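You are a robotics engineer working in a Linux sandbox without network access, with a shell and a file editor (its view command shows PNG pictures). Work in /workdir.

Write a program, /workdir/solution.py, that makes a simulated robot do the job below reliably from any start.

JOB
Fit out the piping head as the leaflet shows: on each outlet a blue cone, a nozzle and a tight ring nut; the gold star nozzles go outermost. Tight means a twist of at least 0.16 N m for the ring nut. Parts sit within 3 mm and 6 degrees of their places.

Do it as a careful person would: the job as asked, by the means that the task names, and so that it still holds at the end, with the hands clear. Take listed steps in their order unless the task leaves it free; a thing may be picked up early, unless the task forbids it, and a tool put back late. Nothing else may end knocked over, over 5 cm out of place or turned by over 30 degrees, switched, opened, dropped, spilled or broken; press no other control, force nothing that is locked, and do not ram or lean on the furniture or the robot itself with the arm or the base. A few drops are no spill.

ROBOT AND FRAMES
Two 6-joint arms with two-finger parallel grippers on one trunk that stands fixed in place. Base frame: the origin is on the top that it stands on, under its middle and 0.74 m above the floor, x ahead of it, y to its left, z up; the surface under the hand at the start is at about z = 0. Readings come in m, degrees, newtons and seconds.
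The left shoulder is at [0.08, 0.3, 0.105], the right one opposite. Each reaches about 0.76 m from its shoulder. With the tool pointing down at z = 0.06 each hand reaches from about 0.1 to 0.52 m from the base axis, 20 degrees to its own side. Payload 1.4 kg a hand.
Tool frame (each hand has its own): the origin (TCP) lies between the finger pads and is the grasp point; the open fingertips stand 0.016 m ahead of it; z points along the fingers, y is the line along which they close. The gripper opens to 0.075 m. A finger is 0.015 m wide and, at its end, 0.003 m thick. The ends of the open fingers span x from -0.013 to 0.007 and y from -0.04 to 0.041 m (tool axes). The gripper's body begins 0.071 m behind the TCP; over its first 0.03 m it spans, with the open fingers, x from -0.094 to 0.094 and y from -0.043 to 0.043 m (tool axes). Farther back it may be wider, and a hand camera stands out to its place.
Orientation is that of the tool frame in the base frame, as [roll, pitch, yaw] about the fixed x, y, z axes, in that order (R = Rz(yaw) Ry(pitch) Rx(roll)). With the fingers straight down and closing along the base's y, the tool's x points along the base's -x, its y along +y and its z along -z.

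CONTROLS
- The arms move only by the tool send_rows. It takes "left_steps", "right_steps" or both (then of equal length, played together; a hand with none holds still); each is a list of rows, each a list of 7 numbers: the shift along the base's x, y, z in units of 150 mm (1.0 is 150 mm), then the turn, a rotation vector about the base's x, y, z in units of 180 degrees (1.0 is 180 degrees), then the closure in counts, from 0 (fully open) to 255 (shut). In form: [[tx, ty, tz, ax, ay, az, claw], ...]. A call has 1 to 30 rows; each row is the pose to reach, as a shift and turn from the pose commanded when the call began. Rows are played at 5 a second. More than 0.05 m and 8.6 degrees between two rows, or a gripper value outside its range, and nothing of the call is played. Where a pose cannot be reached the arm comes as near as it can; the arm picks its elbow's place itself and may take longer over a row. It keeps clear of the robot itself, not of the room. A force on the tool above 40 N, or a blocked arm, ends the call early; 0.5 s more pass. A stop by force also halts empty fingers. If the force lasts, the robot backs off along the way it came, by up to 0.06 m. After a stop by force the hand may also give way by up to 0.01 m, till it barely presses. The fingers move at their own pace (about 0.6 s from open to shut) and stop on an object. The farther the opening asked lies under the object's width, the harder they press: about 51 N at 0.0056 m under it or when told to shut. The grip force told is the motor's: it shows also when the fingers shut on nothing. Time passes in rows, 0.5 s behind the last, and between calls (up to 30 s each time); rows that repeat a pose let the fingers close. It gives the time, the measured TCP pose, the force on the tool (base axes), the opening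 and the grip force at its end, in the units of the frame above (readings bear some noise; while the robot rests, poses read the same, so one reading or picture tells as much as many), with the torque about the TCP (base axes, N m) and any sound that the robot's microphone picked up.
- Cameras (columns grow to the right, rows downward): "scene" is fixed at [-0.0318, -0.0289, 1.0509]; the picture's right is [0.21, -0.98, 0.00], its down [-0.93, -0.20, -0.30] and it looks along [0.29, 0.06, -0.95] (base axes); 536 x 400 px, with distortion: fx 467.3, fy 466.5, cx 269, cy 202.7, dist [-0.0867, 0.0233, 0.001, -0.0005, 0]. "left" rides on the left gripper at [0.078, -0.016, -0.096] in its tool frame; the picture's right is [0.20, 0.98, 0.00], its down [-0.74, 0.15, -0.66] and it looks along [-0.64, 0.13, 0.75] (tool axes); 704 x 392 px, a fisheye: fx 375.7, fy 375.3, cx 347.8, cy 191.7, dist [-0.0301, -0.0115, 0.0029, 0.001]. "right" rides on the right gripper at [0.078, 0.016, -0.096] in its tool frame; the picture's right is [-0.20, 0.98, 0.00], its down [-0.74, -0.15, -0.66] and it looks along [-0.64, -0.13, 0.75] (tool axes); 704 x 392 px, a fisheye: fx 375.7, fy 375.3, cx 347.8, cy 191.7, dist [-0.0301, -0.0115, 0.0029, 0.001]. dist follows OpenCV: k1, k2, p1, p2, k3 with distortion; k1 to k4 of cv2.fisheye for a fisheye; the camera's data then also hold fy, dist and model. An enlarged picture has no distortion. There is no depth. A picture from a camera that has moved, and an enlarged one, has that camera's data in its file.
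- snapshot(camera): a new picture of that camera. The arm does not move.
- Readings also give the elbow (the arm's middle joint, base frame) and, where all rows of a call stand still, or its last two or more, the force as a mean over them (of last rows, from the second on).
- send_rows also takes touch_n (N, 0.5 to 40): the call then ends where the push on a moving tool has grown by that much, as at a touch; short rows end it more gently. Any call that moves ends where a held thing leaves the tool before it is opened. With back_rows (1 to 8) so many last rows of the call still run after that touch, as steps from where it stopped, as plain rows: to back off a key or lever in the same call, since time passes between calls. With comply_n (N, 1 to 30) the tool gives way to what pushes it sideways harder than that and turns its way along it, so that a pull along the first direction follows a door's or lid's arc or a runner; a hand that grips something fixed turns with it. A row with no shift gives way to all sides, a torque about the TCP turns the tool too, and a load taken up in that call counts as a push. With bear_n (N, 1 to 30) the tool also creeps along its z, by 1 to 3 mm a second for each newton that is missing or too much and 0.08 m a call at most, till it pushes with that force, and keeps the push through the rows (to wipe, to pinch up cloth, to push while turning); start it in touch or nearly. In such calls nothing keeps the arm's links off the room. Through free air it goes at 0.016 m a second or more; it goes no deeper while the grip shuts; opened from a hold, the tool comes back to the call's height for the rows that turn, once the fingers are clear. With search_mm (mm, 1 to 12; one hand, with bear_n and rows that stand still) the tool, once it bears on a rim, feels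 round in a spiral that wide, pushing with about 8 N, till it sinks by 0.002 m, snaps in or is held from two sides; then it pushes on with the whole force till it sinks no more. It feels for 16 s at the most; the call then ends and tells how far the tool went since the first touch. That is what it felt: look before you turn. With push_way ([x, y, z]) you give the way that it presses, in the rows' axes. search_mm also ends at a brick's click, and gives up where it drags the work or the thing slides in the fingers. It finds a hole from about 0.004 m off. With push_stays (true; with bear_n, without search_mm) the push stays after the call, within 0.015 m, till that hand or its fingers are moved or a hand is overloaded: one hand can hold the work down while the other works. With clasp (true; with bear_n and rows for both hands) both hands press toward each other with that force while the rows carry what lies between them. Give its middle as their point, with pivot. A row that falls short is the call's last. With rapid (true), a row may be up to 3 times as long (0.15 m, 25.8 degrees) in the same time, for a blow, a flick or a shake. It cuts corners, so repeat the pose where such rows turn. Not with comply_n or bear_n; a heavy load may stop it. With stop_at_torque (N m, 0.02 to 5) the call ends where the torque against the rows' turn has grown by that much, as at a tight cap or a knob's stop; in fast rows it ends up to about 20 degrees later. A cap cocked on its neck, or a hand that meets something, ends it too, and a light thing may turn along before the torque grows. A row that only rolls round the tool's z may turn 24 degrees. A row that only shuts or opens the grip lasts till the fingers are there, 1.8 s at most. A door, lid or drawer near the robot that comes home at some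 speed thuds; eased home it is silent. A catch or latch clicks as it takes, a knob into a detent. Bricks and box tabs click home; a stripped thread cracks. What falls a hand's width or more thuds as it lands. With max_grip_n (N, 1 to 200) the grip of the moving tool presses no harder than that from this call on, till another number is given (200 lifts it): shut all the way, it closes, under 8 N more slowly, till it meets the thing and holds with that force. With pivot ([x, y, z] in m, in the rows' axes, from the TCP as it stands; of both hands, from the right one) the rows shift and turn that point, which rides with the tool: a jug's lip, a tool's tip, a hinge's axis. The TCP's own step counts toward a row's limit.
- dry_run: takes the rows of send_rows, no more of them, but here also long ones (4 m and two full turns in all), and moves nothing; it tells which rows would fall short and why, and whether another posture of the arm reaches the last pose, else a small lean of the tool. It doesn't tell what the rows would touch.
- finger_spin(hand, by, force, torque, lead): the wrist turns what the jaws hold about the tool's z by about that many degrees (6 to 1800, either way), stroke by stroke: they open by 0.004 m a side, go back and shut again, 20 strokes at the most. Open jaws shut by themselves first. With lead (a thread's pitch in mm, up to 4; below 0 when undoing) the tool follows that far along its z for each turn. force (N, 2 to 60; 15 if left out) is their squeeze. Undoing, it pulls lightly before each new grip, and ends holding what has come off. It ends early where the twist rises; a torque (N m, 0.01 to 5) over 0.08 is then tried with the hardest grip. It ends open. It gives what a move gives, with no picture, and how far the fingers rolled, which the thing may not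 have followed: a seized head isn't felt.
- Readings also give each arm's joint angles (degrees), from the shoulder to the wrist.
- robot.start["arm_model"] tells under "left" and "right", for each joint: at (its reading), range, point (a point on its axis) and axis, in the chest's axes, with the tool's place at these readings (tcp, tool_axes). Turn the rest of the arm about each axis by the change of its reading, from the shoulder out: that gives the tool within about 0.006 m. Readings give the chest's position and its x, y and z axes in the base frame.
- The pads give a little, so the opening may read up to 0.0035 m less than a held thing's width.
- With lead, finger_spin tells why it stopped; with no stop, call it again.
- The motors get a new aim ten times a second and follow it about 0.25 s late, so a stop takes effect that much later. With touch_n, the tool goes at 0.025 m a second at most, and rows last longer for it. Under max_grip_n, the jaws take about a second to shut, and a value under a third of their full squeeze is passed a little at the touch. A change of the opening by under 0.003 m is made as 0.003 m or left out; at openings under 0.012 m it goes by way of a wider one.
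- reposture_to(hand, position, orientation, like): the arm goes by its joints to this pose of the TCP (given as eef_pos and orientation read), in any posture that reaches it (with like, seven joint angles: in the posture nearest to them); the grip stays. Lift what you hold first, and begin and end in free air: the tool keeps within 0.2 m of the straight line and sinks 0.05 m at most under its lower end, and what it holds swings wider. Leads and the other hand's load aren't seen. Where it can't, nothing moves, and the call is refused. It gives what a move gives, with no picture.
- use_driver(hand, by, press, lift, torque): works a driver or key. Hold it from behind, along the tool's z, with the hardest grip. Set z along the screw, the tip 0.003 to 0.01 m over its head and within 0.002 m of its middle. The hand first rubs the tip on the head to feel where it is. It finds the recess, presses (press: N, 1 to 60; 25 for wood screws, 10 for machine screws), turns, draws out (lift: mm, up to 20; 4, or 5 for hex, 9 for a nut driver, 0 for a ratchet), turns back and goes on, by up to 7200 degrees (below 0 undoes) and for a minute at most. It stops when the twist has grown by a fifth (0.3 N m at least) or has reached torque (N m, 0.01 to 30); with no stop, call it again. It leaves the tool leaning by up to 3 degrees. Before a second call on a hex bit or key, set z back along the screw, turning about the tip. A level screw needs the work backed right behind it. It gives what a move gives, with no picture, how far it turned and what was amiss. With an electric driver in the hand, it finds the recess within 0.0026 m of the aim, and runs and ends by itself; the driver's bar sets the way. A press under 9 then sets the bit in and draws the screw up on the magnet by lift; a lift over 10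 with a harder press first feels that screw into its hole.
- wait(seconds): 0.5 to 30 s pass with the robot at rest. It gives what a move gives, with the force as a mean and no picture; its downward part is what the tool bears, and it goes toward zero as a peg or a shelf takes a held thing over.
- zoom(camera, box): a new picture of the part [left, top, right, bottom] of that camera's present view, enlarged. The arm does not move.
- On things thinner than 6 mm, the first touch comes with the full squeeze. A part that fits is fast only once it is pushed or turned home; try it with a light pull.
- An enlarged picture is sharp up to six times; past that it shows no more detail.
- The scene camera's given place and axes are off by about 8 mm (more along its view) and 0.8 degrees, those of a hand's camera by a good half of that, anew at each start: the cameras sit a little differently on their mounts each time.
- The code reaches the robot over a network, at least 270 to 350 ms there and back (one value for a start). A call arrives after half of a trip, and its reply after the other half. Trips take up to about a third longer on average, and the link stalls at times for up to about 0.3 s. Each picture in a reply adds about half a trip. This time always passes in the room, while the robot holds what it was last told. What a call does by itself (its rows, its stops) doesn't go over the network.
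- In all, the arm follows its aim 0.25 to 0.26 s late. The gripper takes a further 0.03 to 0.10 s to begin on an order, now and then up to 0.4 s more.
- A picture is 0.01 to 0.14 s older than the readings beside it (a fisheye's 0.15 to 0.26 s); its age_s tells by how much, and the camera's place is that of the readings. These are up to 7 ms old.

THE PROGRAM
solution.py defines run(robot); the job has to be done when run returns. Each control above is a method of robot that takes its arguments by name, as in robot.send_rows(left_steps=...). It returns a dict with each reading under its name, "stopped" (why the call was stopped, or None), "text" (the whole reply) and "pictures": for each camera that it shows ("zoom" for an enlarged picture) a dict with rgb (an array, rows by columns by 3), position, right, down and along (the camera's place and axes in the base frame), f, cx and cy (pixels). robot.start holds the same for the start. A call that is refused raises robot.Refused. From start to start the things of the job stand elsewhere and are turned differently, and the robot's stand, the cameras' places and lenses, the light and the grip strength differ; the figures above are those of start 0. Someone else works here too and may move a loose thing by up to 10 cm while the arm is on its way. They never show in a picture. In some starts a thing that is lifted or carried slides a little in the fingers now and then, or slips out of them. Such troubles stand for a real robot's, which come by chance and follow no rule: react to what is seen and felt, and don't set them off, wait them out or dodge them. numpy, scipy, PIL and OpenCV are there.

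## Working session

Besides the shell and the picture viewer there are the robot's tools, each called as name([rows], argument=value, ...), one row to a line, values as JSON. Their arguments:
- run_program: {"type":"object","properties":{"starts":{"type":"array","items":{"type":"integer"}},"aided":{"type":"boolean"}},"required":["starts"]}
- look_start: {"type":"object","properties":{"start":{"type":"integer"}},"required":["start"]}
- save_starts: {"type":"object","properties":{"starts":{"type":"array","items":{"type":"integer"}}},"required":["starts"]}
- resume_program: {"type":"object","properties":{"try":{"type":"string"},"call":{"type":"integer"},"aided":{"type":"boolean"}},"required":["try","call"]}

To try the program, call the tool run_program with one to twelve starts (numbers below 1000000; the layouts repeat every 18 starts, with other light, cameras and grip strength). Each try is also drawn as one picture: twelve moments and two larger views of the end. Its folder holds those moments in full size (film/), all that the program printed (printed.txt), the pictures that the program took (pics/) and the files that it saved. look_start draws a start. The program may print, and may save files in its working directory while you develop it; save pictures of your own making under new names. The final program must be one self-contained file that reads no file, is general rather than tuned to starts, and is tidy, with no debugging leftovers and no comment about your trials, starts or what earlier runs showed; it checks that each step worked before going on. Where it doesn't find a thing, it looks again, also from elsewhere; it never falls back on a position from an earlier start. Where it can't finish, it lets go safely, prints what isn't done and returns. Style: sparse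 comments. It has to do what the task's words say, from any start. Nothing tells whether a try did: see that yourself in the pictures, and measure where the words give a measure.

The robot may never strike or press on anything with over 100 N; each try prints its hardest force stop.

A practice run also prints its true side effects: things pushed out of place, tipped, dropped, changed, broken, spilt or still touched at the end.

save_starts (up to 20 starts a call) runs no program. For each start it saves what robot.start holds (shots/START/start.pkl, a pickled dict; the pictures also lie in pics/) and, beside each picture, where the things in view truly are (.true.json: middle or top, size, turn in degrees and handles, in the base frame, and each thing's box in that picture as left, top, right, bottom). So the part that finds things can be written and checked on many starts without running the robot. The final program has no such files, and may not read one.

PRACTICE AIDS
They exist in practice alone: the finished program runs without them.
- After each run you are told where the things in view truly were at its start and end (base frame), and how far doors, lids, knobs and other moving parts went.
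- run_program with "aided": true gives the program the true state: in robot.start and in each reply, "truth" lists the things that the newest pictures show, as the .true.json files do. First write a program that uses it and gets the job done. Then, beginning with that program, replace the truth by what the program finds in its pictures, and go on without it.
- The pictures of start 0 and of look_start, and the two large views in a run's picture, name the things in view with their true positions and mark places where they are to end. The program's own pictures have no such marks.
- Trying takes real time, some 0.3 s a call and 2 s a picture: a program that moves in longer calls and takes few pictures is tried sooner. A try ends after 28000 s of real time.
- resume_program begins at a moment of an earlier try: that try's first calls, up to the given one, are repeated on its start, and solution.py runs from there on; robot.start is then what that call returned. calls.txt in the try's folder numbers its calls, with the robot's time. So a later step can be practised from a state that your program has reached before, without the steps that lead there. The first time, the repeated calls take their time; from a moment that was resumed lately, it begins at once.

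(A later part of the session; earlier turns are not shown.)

View /tmp/a.png

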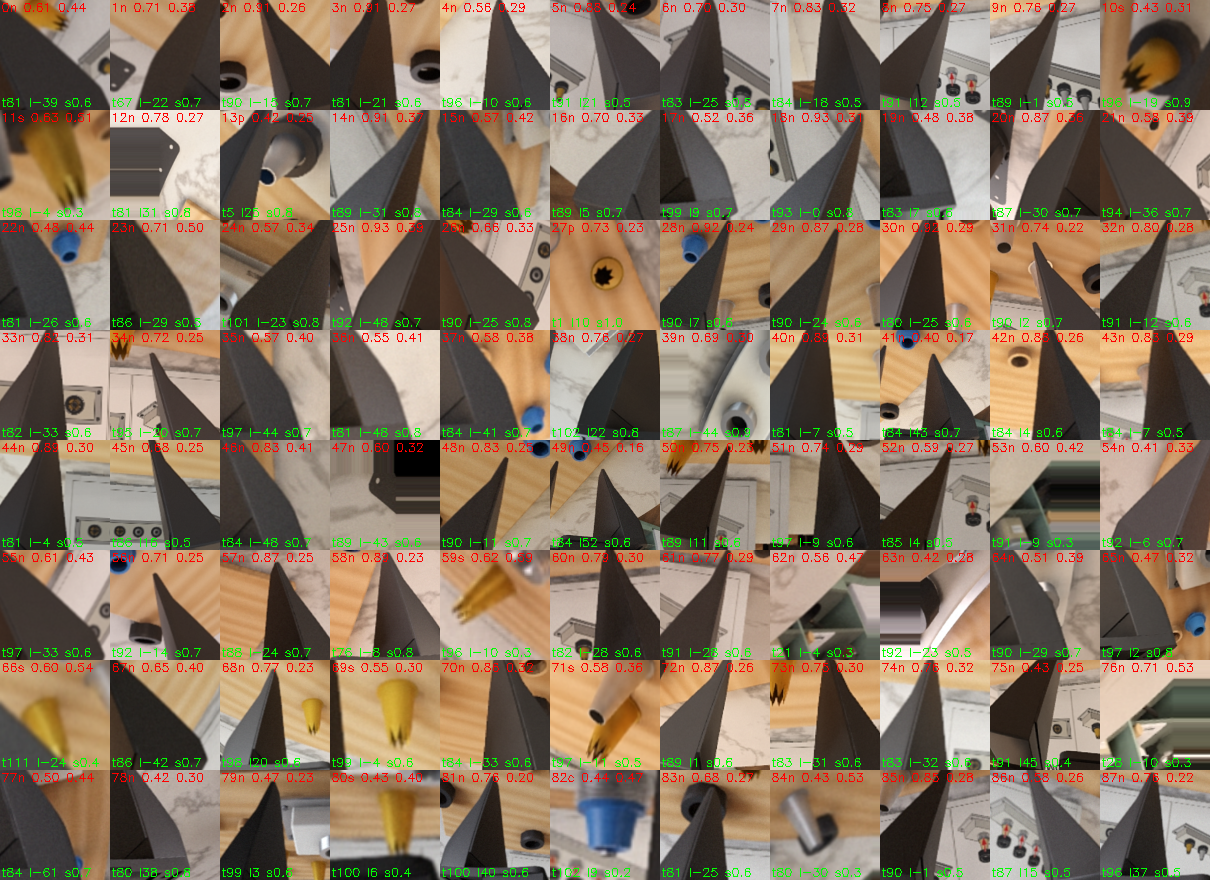

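```bash
cd /workdir && wc -l src/*.py && cat src/a_geom.py
```

```text
   193 src/a_geom.py
   366 src/b_vision.py
   306 src/c_arm.py
   355 src/d_world.py
   143 src/e_look.py
   190 src/f_plan.py
   394 src/g_job.py
    61 src/z_dev.py
  2008 total
"""Fits cones, nozzles and ring nuts to the piping head, guided by the hand cameras."""
import contextlib
import itertools
import re

import cv2
import numpy as np
from scipy.optimize import linear_sum_assignment
from scipy.spatial.transform import Rotation

MM = 1e-3
DEG = np.pi / 180
UP = np.array([0.0, 0.0, 1.0])
norm = np.linalg.norm


# ---------------------------------------------------------------- geometry

def unit(v):
    v = np.asarray(v, float)
    return v / (norm(v, axis=-1, keepdims=True) + 1e-12)


def cross(a, b):
    a, b = np.asarray(a), np.asarray(b)
    return a[..., [1, 2, 0]] * b[..., [2, 0, 1]] - a[..., [2, 0, 1]] * b[..., [1, 2, 0]]


def turn(vector):
    return cv2.Rodrigues(np.asarray(vector, float))[0]


def turn_of(R):
    return Rotation.from_matrix(R).as_rotvec()


def angle(a, b):
    return float(np.arctan2(norm(cross(a, b)), np.dot(a, b)))


def swing(a, b):
    """The shortest turn that takes direction a to direction b."""
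    return turn(unit(cross(a, b)) * angle(a, b))


def across(axis):
    u = unit(cross(axis, [1.0, 0, 0] if abs(axis[0]) < 0.8 else [0, 1.0, 0]))
    return u, cross(axis, u)


def about(axis, angles):
    R = np.zeros(np.shape(angles) + (3, 3))
    i, j = (axis + 1) % 3, (axis + 2) % 3
    R[..., axis, axis] = 1
    R[..., i, i] = R[..., j, j] = np.cos(angles)
    R[..., j, i], R[..., i, j] = np.sin(angles), -np.sin(angles)
    return R


def pose(R, p):
    T = np.zeros(np.broadcast_shapes(np.shape(R)[:-2], np.shape(p)[:-1]) + (4, 4))
    T[..., :3, :3], T[..., :3, 3], T[..., 3, 3] = R, p, 1
    return T


def inverse(T):
    return pose(T[:3, :3].T, -T[:3, :3].T @ T[:3, 3])


def carry(T, points):
    return points @ T[:3, :3].T + T[:3, 3]


def shifted(T, by):
    return pose(T[..., :3, :3], T[..., :3, 3] + by)


class Place:
    """Where a turned part is: the middle of its foot and the direction of its axis."""

    def __init__(self, foot, axis=UP):
        self.foot, self.axis = np.array(foot, float), unit(axis)

    def at(self, height):
        return self.foot + height * self.axis

    def moved(self, T):
        return Place(carry(T, self.foot), T[:3, :3] @ self.axis)

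    def split(self, point):
        """A point's sideways offset from the axis, and its height along it."""
        height = float((point - self.foot) @ self.axis)
        return point - self.at(height), height

    def raised(self, height):
        return Place(self.at(height), self.axis)

    def frame(self, side):
        """A frame at the foot, with z along the axis and y as near as can be to the given direction."""
        x = unit(cross(side, self.axis))
        return pose(np.array([x, cross(self.axis, x), self.axis]).T, self.foot)


def aligned(T, held, place):
    """The tool pose nearest to T that has the held part at this place."""
    R = swing(T[:3, :3] @ held.axis, place.axis) @ T[:3, :3]
    return pose(R, place.foot - R @ held.foot)


class Shape:
    """A turned part: its section as (radius, height, shows as an edge) in mm."""

    def __init__(self, section, limbs):
        table = np.array(section, float)
        self.r, self.z = table[:, 0] * MM, table[:, 1] * MM
        self.rims = np.flatnonzero(table[:, 2])
        self.limbs = limbs
        self.height, self.radius = self.z.max(), self.r.max()
        self.middle = (self.z.max() + self.z.min()) / 2

    def hides(self, place, eye, points):
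        """Which of the points this part covers, seen from the eye."""
        B = np.array([*across(place.axis), place.axis])
        P, D = (points - place.foot) @ B.T, unit(eye - points) @ B.T
        hidden = np.zeros(len(P), bool)
        with np.errstate(all="ignore"):
            for r0, z0, r1, z1 in zip(self.r, self.z, self.r[1:], self.z[1:]):
                if abs(z1 - z0) < 1e-7:
                    t = (z0 - P[:, 2]) / D[:, 2]
                    r = np.hypot(P[:, 0] + t * D[:, 0], P[:, 1] + t * D[:, 1])
                    hidden |= (t > 0.2 * MM) & (r > min(r0, r1)) & (r < max(r0, r1))
                    continue
                k = (r1 - r0) / (z1 - z0)
                r = r0 + k * (P[:, 2] - z0)
                a = D[:, 0] ** 2 + D[:, 1] ** 2 - (k * D[:, 2]) ** 2
                b = P[:, 0] * D[:, 0] + P[:, 1] * D[:, 1] - r * k * D[:, 2]
                root = np.sqrt(b * b - a * (P[:, 0] ** 2 + P[:, 1] ** 2 - r * r))
                for t in ((-b + root) / a, (-b - root) / a):
                    z = P[:, 2] + t * D[:, 2]
                    hidden |= (t > 0.2 * MM) & (z > min(z0, z1)) & (z < max(z0, z1))
        return hidden

    def edges(self, place, eye, spacing):
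        """Points on the visible rims and outlines, and their tangents."""
        side, eye_z = place.split(eye)
        u = unit(side) if norm(side) > 1e-6 else across(place.axis)[0]
        v = cross(place.axis, u)
        points, tangents = [], []
        for i in self.rims:
            t = np.linspace(0, 2 * np.pi, max(8, int(2 * np.pi * self.r[i] / spacing)), endpoint=False)[:, None]
            points.append(place.at(self.z[i]) + self.r[i] * (np.cos(t) * u + np.sin(t) * v))
            tangents.append(np.cos(t) * v - np.sin(t) * u)
        for i in self.limbs:
            dr, dz = self.r[i + 1] - self.r[i], self.z[i + 1] - self.z[i]
            c = (self.r[i] + dr / dz * (eye_z - self.z[i])) / max(norm(side), 1e-6)
            if abs(c) < 0.98:
                n = max(1, int(0.7 * abs(dz) / spacing))
                s = (np.arange(n)[:, None] + 0.5) / n
                for sign in (1, -1):
                    out = c * u + sign * np.sqrt(1 - c * c) * v
                    points.append(place.foot + (self.z[i] + s * dz) * place.axis + (self.r[i] + s * dr) * out)
                    tangents.append(np.tile(unit(dz * place.axis + dr * out), (n, 1)))
        points, tangents = np.vstack(points), np.vstack(tangents)
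        seen = ~self.hides(place, eye, points)
        return points[seen], tangents[seen]

    def rest_height(self, tilt):
        """How high the middle stands over the ground at this tilt."""
        return -np.min((self.z - self.middle) * np.cos(tilt) - self.r * np.sin(tilt))


SHAPES = {
    "cone": Shape([(6.75, 0, 1), (7.8, 0, 1), (9, 2, 0), (9, 10, 0), (15, 10, 1), (15, 13, 1), (11.6, 13, 1),
                   (9, 29, 1), (6.75, 29, 1), (6.75, 0, 0)], [1, 2, 4, 6]),
    "plain": Shape([(12.4, 0, 1), (15, 0, 1), (15, 1.5, 1), (13.05, 1.5, 1), (6, 45, 1), (5.3, 45, 1),
                    (12.4, 0, 0)], [3]),
    "star": Shape([(12.4, 0, 1), (15, 0, 1), (15, 1.5, 1), (13.05, 1.5, 1), (8.53, 33, 1), (7.3, 45, 0),
                   (0, 45, 0), (12.4, 0, 0)], [3]),
    "nut": Shape([(17.5, 0, 1), (21.8, 0, 1), (21.8, 14, 0), (22, 14, 1), (21, 18, 1), (13.76, 18, 1),
                  (13.76, 15.2, 1), (17.5, 15.2, 0), (17.5, 0, 0)], [1]),
    "outlet": Shape([(17, -13, 1), (17, -2, 0), (16.2, -1.9, 0), (16.2, 0, 1), (10.54, 0, 1), (10.54, -13, 0)], [0]),
    "holder": Shape([(13.5, 0, 1), (13.5, 10.5, 1), (10, 10.5, 1), (10, 0, 0)], [0]),
}
REST_TILTS = {"cone": (110, 55, 180), "plain": (101,), "star": (100,), "nut": (180, 25, 90)}
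# The height of each part's foot over its outlet's top, once it is home.
SEAT = {"cone": -10 * MM, "plain": 3 * MM, "star": 3 * MM, "nut": -9 * MM}
THREAD_LENGTH, THREAD_PITCH = 6 * MM, 2 * MM
FULL_TURN = 2 * np.pi * THREAD_LENGTH / THREAD_PITCH
BOARD_TOP = 12 * MM
HEAD_RISE = 45 * MM
OUTLET_GAP = 70 * MM
TIP = 16 * MM
```

```bash
cd /workdir && cat src/b_vision.py
```

```text
# ---------------------------------------------------------------- vision

class Fingers:
    """The jaws, as something that covers a part of the hand camera's view."""

    def __init__(self, tool, opening):
        self.to_tool = inverse(tool)
        half = opening / 2 / MM
        self.solids = [np.array([(1, 0, 0, 7), (0, 0, 1, 17), (0, -s, 0, 0.3 - half), (-1, 0, 0.97, 23),
                                 (0, s, 0.27, half + 9)]) for s in (1, -1)]
        self.solids.append(np.array([(1, 0, 0, 8), (0, 0, 1, -66.0)]))

    def hide(self, eye, points):
        P, E = carry(self.to_tool, points) / MM, carry(self.to_tool, eye) / MM
        hidden = np.zeros(len(P), bool)
        for faces in self.solids:
            rate = (E - P) @ faces[:, :3].T + 1e-9
            t = (faces[:, 3] - P @ faces[:, :3].T) / rate
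            hidden |= np.where(rate < 0, t, 0).max(1, initial=0) < np.where(rate > 0, t, 1).min(1, initial=1)
        return hidden


class View:
    """A picture with its lens and the best known pose of its camera."""

    def __init__(self, picture, T, fingers=None, source=None):
        self.rgb = np.asarray(picture["rgb"])
        self.focal = np.array([picture["f"], picture.get("fy", picture["f"])], float)
        self.centre = np.array([picture["cx"], picture["cy"]], float)
        self.model, self.dist = picture.get("model"), np.array(picture.get("dist", ()), float)
        self.size = np.array(self.rgb.shape[1::-1])
        self.T, self.fingers, self.source = T, fingers, source
        self.levels = {}

    @property
    def eye(self):
        return self.T[:3, 3]

    def project(self, points):
        X = (np.atleast_2d(points) - self.eye) @ self.T[:3, :3]
        k = self.dist
        if self.model == "fisheye":
            r = np.hypot(X[:, 0], X[:, 1]) + 1e-12
            t = np.arctan2(r, X[:, 2])
            flat = X[:, :2] * (t * np.polyval([*k[::-1], 1], t * t) / r)[:, None]
        else:
            flat = X[:, :2] / np.maximum(X[:, 2:], 1e-3)
        return flat * self.focal + self.centre

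    def rays(self, pixels):
        flat = (np.atleast_2d(pixels) - self.centre) / self.focal
        if self.model == "fisheye":
            flat = cv2.fisheye.undistortPoints(flat[None], np.eye(3), self.dist)[0]
        return unit(np.c_[flat, np.ones(len(flat))]) @ self.T[:3, :3].T

    def onto(self, pixels, height):
        """Where the pixels' rays meet a level plane."""
        rays = self.rays(pixels)
        return self.eye + rays * (height - self.eye[2]) / np.minimum(rays[:, 2:], -1e-3)

    def scale(self, point):
        return self.focal[0] / norm(point - self.eye)

    def shows(self, points, border=3):
        pixels = self.project(points)
        seen = ((pixels >= border) & (pixels < self.size - border)).all(1)
        if self.fingers:
            seen &= ~self.fingers.hide(self.eye, np.atleast_2d(points))
        return seen

    def level(self, shrink):
        """The picture made smaller, and its edge directions as doubled angles."""
        if shrink not in self.levels:
            image = self.rgb.astype(np.float32)
            if shrink > 1:
                image = cv2.resize(image, None, fx=1 / shrink, fy=1 / shrink, interpolation=cv2.INTER_AREA)
            soft = cv2.GaussianBlur(np.log(image + 25), (0, 0), 0.9)
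            gx, gy = cv2.Sobel(soft, -1, 1, 0) / 8, cv2.Sobel(soft, -1, 0, 1) / 8
            xx, yy, xy = (np.einsum("ijk,ijk->ij", a, b) for a, b in ((gx, gx), (gy, gy), (gx, gy)))
            field = np.dstack([xx - yy, 2 * xy]) / (xx + yy + 0.035 ** 2)[..., None]
            self.levels[shrink] = cv2.GaussianBlur(image, (0, 0), 0.6), field
        return self.levels[shrink]

    def outline(self, shape, place, covers, spacing):
        """The part's visible edge points, their pixels and normals, and the share that is in view."""
        points, tangents = shape.edges(place, self.eye, spacing)
        seen = self.shows(points)
        for other, where in covers:
            seen &= ~other.hides(where, self.eye, points)
        points, tangents = points[seen], tangents[seen]
        pixels = self.project(points)
        along = unit(self.project(points + 1e-4 * tangents) - pixels)
        return points, pixels, along[:, ::-1] * [-1, 1], seen.mean()

    def colour(self, points):
        points = points[self.shows(points)]
        if not len(points):
            return np.full(3, np.nan)
        u, v = np.round(self.project(points)).astype(int).T
        return np.median(self.rgb[v, u], axis=0) + 1.0


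class Fit:
    """A part's place as measured in one view."""

    def __init__(self, view, kind, place, quality, share):
        self.view, self.kind, self.quality, self.share = view, kind, quality, share
        self.local = place.moved(inverse(view.T))

    @property
    def place(self):
        return self.local.moved(self.view.T)

    @property
    def middle(self):
        return self.place.at(SHAPES[self.kind].middle)

    @property
    def pixels(self):
        return SHAPES[self.kind].radius * self.view.scale(self.middle)


def match(view, shape, guess, reach, depth, covers=(), count=1):
    """Slides and scales the part's outline over the picture; gives the best scores, each with its place."""
    middle = guess.at(shape.middle)
    scale = view.scale(middle)
    shrink = max(1, int(round(scale * 0.9 * MM)))
    _, pixels, normals, _ = view.outline(shape, guess, covers, 3 * MM)
    if len(pixels) < 12:
        return []
    field = view.level(shrink)[1]
    centre = view.project(middle)[0]
    origin = np.round((centre + 0.5) / shrink - 0.5)
    span = int(reach * scale / shrink) + 1
    half = int(np.abs(pixels - centre).max() * (1 + depth) / shrink) + span + 3
    patch = cv2.warpAffine(field, np.c_[np.eye(2), half - origin], (2 * half + 1,) * 2, flags=cv2.INTER_NEAREST)
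    windows = np.lib.stride_tricks.sliding_window_view(patch, (2 * span + 1,) * 2, axis=(0, 1))
    doubled = np.c_[normals[:, 0] ** 2 - normals[:, 1] ** 2, 2 * normals.prod(1)].astype(np.float32)
    sizes = 1 + np.arange(-depth, depth + 0.01, 0.04)
    scores = []
    for size in sizes:
        u, v = np.round((pixels - centre) * size / shrink + half - span).astype(int).T
        scores.append(np.tensordot(doubled, windows[v, u], 2) / len(u))
    score, size = np.max(scores, axis=0), sizes[np.argmax(scores, axis=0)]
    peaks = np.argwhere(score >= cv2.dilate(score, np.ones((3, 3))))
    found = []
    for row, column in peaks[np.argsort(-score[tuple(peaks.T)])[:count]]:
        ray = view.rays((origin + [column - span, row - span] + 0.5) * shrink - 0.5)[0]
        shift = view.eye + ray * norm(middle - view.eye) / size[row, column] - middle
        found.append((float(score[row, column]), Place(guess.foot + shift, guess.axis)))
    return found


def edge_peaks(image, pixels, normals, span, keep=4):
    """The strongest edges along each normal: their offsets, and strengths from 0 to 1."""
    steps = np.arange(-span - 2, span + 3)
    lanes = [pixels[:, None] + side * normals[:, None, ::-1] * [-1, 1] + steps[:, None] * normals[:, None]
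             for side in (-1.2, 0, 1.2)]
    a, b, c = (cv2.remap(image, lane.astype(np.float32), None, cv2.INTER_CUBIC, borderMode=cv2.BORDER_REPLICATE)
               for lane in lanes)
    profile = (a + b + c) / 3
    slope = norm(profile[:, 2:] - profile[:, :-2], axis=2) / 2
    before, here, after = slope[:, :-2], slope[:, 1:-1], slope[:, 2:]
    sideways = norm(c - a, axis=2)[:, 2:-2] / 2.4
    floor = 1.2 + profile.mean(2)[:, 2:-2] / 60
    strength = here ** 2 / (here ** 2 + floor ** 2 + 4 * sideways ** 2) * ((here >= before) & (here > after))
    offset = steps[2:-2] + np.clip(0.5 * (before - after) / (before - 2 * here + after - 1e-6), -0.5, 0.5)
    top = np.argsort(-strength, axis=1)[:, :keep]
    return np.take_along_axis(offset, top, 1), np.take_along_axis(strength, top, 1)


def refine(view, kind, place, covers=(), lean=6 * DEG, fixed_depth=False, likely_axis=None):
    """Pulls the part's outline onto the picture's edges, from many starts at once."""
    shape = SHAPES[kind]
    rng = np.random.default_rng(0)
    likely_axis = place.axis if likely_axis is None else likely_axis
    for starts, reach, spacing, coarse in ((32, 3.0, 2.0, 0.3), (16, 1.2, 1.2, 0.12), (1, 0.4, 0.7, 0.05)):
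        middle = place.at(shape.middle)
        shrink = max(1, int(view.scale(middle) * coarse * MM))
        per_mm = view.scale(middle) * MM / shrink
        points, pixels, normals, share = view.outline(shape, place, covers, max(spacing, 1.5 / per_mm) * MM)
        if len(points) < 15:
            return None
        span = max(2, int(reach * per_mm))
        offsets, strengths = edge_peaks(view.level(shrink)[0], (pixels + 0.5) / shrink - 0.5, normals, span)

        # One unit of each of the five moves shifts the outline by about a millimetre.
        sight = middle - view.eye
        shifts = np.array([*across(unit(sight)), sight / shape.radius]) * MM
        turns = np.array(across(place.axis)) * 4 * DEG
        moves = [*shifts, *(cross(t, points - middle) for t in turns)]
        J = np.array([((view.project(points + 0.01 * m) - pixels) * normals).sum(1) for m in moves]).T * 100 / shrink
        stiffness = np.diag([0.01, 0.01, 1e5 if fixed_depth else 0.05] + [2 * (4 * DEG / lean) ** 2] * 2)
        rest = np.r_[0, 0, 0, turns @ cross(place.axis, likely_axis) / (4 * DEG) ** 2]
        x = rng.normal(0, reach / 3.5, (starts, 5)) * (np.arange(starts) > 0)[:, None]
        outer = (J[:, :, None] * J[:, None]).reshape(-1, 25)
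        for sigma in np.geomspace(max(0.7, reach * per_mm / 4), 0.6, 10):
            miss = offsets - (x @ J.T)[..., None]
            weights = strengths * np.exp(-0.5 * (miss / sigma) ** 2)
            support = weights.max(2)
            weights /= weights.sum(2, keepdims=True) + 0.25
            H = (weights.sum(2) @ outer).reshape(-1, 5, 5) + stiffness
            x = x + np.linalg.solve(H, ((weights * miss).sum(2) @ J + (rest - x) @ stiffness)[..., None])[..., 0]
        best = np.argmax(support.sum(1) - ((x - rest) ** 2) @ np.diag(stiffness))
        axis = turn(x[best, 3:] @ turns) @ place.axis
        place = Place(middle + x[best, :3] @ shifts - shape.middle * axis, axis)
    return Fit(view, kind, place, float(support[0].mean()), share)


def appearance(fit):
    """The colours of the part's wall, of its bore's mouth and of what lies around it."""
    shape, place, view = SHAPES[fit.kind], fit.place, fit.view
    toward = unit(place.split(view.eye)[0])
    t = np.linspace(-1.2, 1.2, 9)[:, None]
    front = np.cos(t) * toward + np.sin(t) * cross(place.axis, toward)
    i = shape.limbs[-1]
    wall = np.vstack([place.at(np.interp(s, (0, 1), shape.z[i:i + 2])) + np.interp(s, (0, 1), shape.r[i:i + 2])
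                      * 0.93 * front for s in (0.3, 0.5, 0.7, 0.9)])
    t = np.linspace(0, 2 * np.pi, 24)[:, None]
    u, v = across(unit(fit.middle - view.eye))
    circle = np.cos(t) * u + np.sin(t) * v
    return (view.colour(wall), view.colour(place.at(shape.height) + 1.5 * MM * circle),
            view.colour(fit.middle + 32 * MM * circle))


def is_blue(rgb):
    return (rgb[..., 2] > 1.35 * rgb[..., 0] + 8) & (rgb[..., 2] > 1.08 * rgb[..., 1])


def is_gold(rgb):
    return (rgb[..., 2] * rgb[..., 0] < 0.62 * rgb[..., 1] ** 2) & (rgb[..., 0] > np.maximum(rgb[..., 1], 60))


def looks_right(fit):
    wall, mouth, around = appearance(fit)
    if fit.kind == "cone":
        return bool(is_blue(wall))
    if fit.kind == "star":
        return bool(is_gold(wall))
    black = wall.max() < 0.5 * around.max() and wall.max() < 1.9 * wall.min() + 10
    if fit.kind == "nut":
        return bool(black)
    hollow = fit.place.axis[2] < 0.5 or not mouth.max() > 0.7 * around.max()
    return bool(hollow and not is_blue(wall) and not is_gold(wall) and wall.max() > 0.3 * around.max())


def ranked(matches):
    return sorted(matches, key=lambda found: -found[0])


def best_of(fits):
    return max(filter(None, fits), key=lambda fit: fit.quality, default=None)


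def track(view, kind, guess, reach=8 * MM, depth=0.08, covers=(), lean=6 * DEG):
    """Measures a part that is known to be about there."""
    def polish(places):
        return [refine(view, kind, place, covers, lean, depth == 0, guess.axis) for place in places]

    fit = best_of(polish([guess, *(place for _, place in match(view, SHAPES[kind], guess, reach, depth, covers, 4))]))
    return fit and best_of([fit, *polish(fit.place.raised(by) for by in (-1.5 * MM, 1.5 * MM))])


def search(view, kind, middle, axes, reach=10 * MM, depth=0.12):
    """Measures a part whose axis may be any of the given ones."""
    shape = SHAPES[kind]
    guesses = [Place(middle - shape.middle * axis, axis) for axis in axes]
    rough = ranked(found for guess in guesses for found in match(view, shape, guess, reach, depth))
    fits = [refine(view, kind, place, lean=15 * DEG) for score, place in rough[:5] if score > 0.25]
    return best_of(fit for fit in fits if fit and looks_right(fit))


def fallen_axes(kind):
    axes = []
    for tilt in np.radians(REST_TILTS[kind]):
        for t in np.linspace(0, 2 * np.pi, max(1, int(22 * np.sin(tilt))), endpoint=False):
            axes.append(np.array([np.sin(tilt) * np.cos(t), np.sin(tilt) * np.sin(t), np.cos(tilt)]))
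    return axes


def on_bench(points):
    return (points[..., 0] > -0.05) & (points[..., 0] < 0.6) & (np.abs(points[..., 1]) < 0.7)


def blobs(view, mask, height, smallest, largest):
    """The middles of the mask's patches that have this area in square mm, at the given height."""
    _, _, stats, centres = cv2.connectedComponentsWithStats(mask.astype(np.uint8))
    if len(stats) < 2:
        return []
    points = view.onto(centres[1:], height)
    areas = stats[1:, cv2.CC_STAT_AREA] * (norm(points - view.eye, axis=1) / view.focal[0] / MM) ** 2
    return points[(areas > smallest) & (areas < largest) & (stats[1:, cv2.CC_STAT_AREA] > 7) & on_bench(points)]


def detect(view, kinds=tuple(SHAPES), rise=0.0):
    """All parts that can be made out in a view, at about this height over the board."""
    rgb = cv2.GaussianBlur(view.rgb.astype(np.float32), (0, 0), 0.7)
    free = np.ones(rgb.shape[:2], bool)
    if view.fingers:
        grid = np.mgrid[2:view.size[1]:4, 2:view.size[0]:4]
        hidden = view.fingers.hide(view.eye, view.eye + 0.4 * view.rays(grid[::-1].reshape(2, -1).T))
        hidden = cv2.dilate(hidden.reshape(grid.shape[1:]).astype(np.uint8), np.ones((2, 2)))
        free = cv2.resize(hidden, tuple(view.size), interpolation=cv2.INTER_NEAREST) == 0
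    value = rgb.max(2)
    blue = is_blue(rgb) & free
    bright = cv2.blur(cv2.morphologyEx(value, cv2.MORPH_CLOSE, np.ones((45, 45))), (15, 15))
    holes = (value < 0.5 * bright) & free & ~blue
    black = (value < 0.47 * np.percentile(value[free], 70)) & free & ~blue
    seeds = {"cone": (blue, 22, 150, 1800, 0), "star": (is_gold(rgb) & free, 28, 120, 1800, 0),
             "nut": (black, 21, 500, 3800, 0), "plain": (holes, 57, 15, 160, 22.5),
             "outlet": (holes, 60, 60, 520, 6.5), "holder": (holes, 22, 60, 480, 5)}
    fits = []
    for kind in kinds:
        mask, height, smallest, largest, drop = seeds[kind]
        for point in blobs(view, mask, height * MM + rise, smallest, largest):
            middle = point - drop * MM * UP
            if view.scale(middle) < 0.75 / MM:
                continue
            fit = search(view, kind, middle, [UP], reach=(4 if drop else 12) * MM)
            if not drop and (fit is None or fit.quality < 0.55):
                fallen = search(view, kind, middle, fallen_axes(kind))
                if fallen and (fit is None or fallen.quality > fit.quality + 0.05):
                    fit = fallen
            if fit and fit.quality > 0.3 and fit.share > 0.6:
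                fits.append(fit)
    kept = []
    for fit in sorted(fits, key=lambda f: -f.quality):
        if all(norm(view.project(fit.middle) - view.project(k.middle)) > 0.8 * k.pixels for k in kept):
            kept.append(fit)
    return kept


def scan(view, kind):
    """Looks for a fallen part by its outline alone, all over the near ground."""
    shape = SHAPES[kind]
    x, y = np.mgrid[-0.3:0.3:0.05, -0.3:0.3:0.05].reshape(2, -1)
    middles = np.c_[x + view.eye[0], y + view.eye[1], np.full(x.size, 18 * MM)]
    middles = middles[view.shows(middles) & on_bench(middles) & (norm(middles - view.eye, axis=1) < 0.36)]
    rough = []
    for middle in middles:
        guesses = [Place(middle - shape.middle * axis, axis) for axis in fallen_axes(kind)]
        rough += ranked(found for guess in guesses for found in match(view, shape, guess, 27 * MM, 0))[:1]
    fits = [search(view, kind, place.at(shape.middle), fallen_axes(kind)) for _, place in ranked(rough)[:6]]
    return [fit for fit in fits if fit and fit.quality > 0.5 and fit.share > 0.6]


def fingertips(views):
    """The rays, in the camera's axes, to the tips of the open fingers."""
    view = views[0]
    value = np.max([v.rgb.max(2) for v in views], axis=0).astype(np.float32)
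    tool = inverse(view.fingers.to_tool)
    rays = []
    for tip in FINGERTIPS:
        pixel, back = view.project(carry(tool, np.array([tip, tip - [5 * MM, 0, 20 * MM]])))
        patch = cv2.resize(cv2.getRectSubPix(value, (81, 81), tuple(pixel)), None, fx=3, fy=3)
        dark = patch < (np.percentile(patch, 2) + np.percentile(patch, 70)) / 2
        _, labels, stats, _ = cv2.connectedComponentsWithStats(dark.astype(np.uint8))
        finger = np.argwhere(labels == 1 + stats[1:, cv2.CC_STAT_AREA].argmax())[:, ::-1]
        ahead = finger @ unit(pixel - back)
        rays.append(view.rays(pixel + (finger[ahead > ahead.max() - 9].mean(0) - 121) / 3)[0] @ view.T[:3, :3])
    return np.array(rays)


FINGERTIPS = np.array([[3.5, -39, 15], [3.5, 39, 15]]) * MM
```

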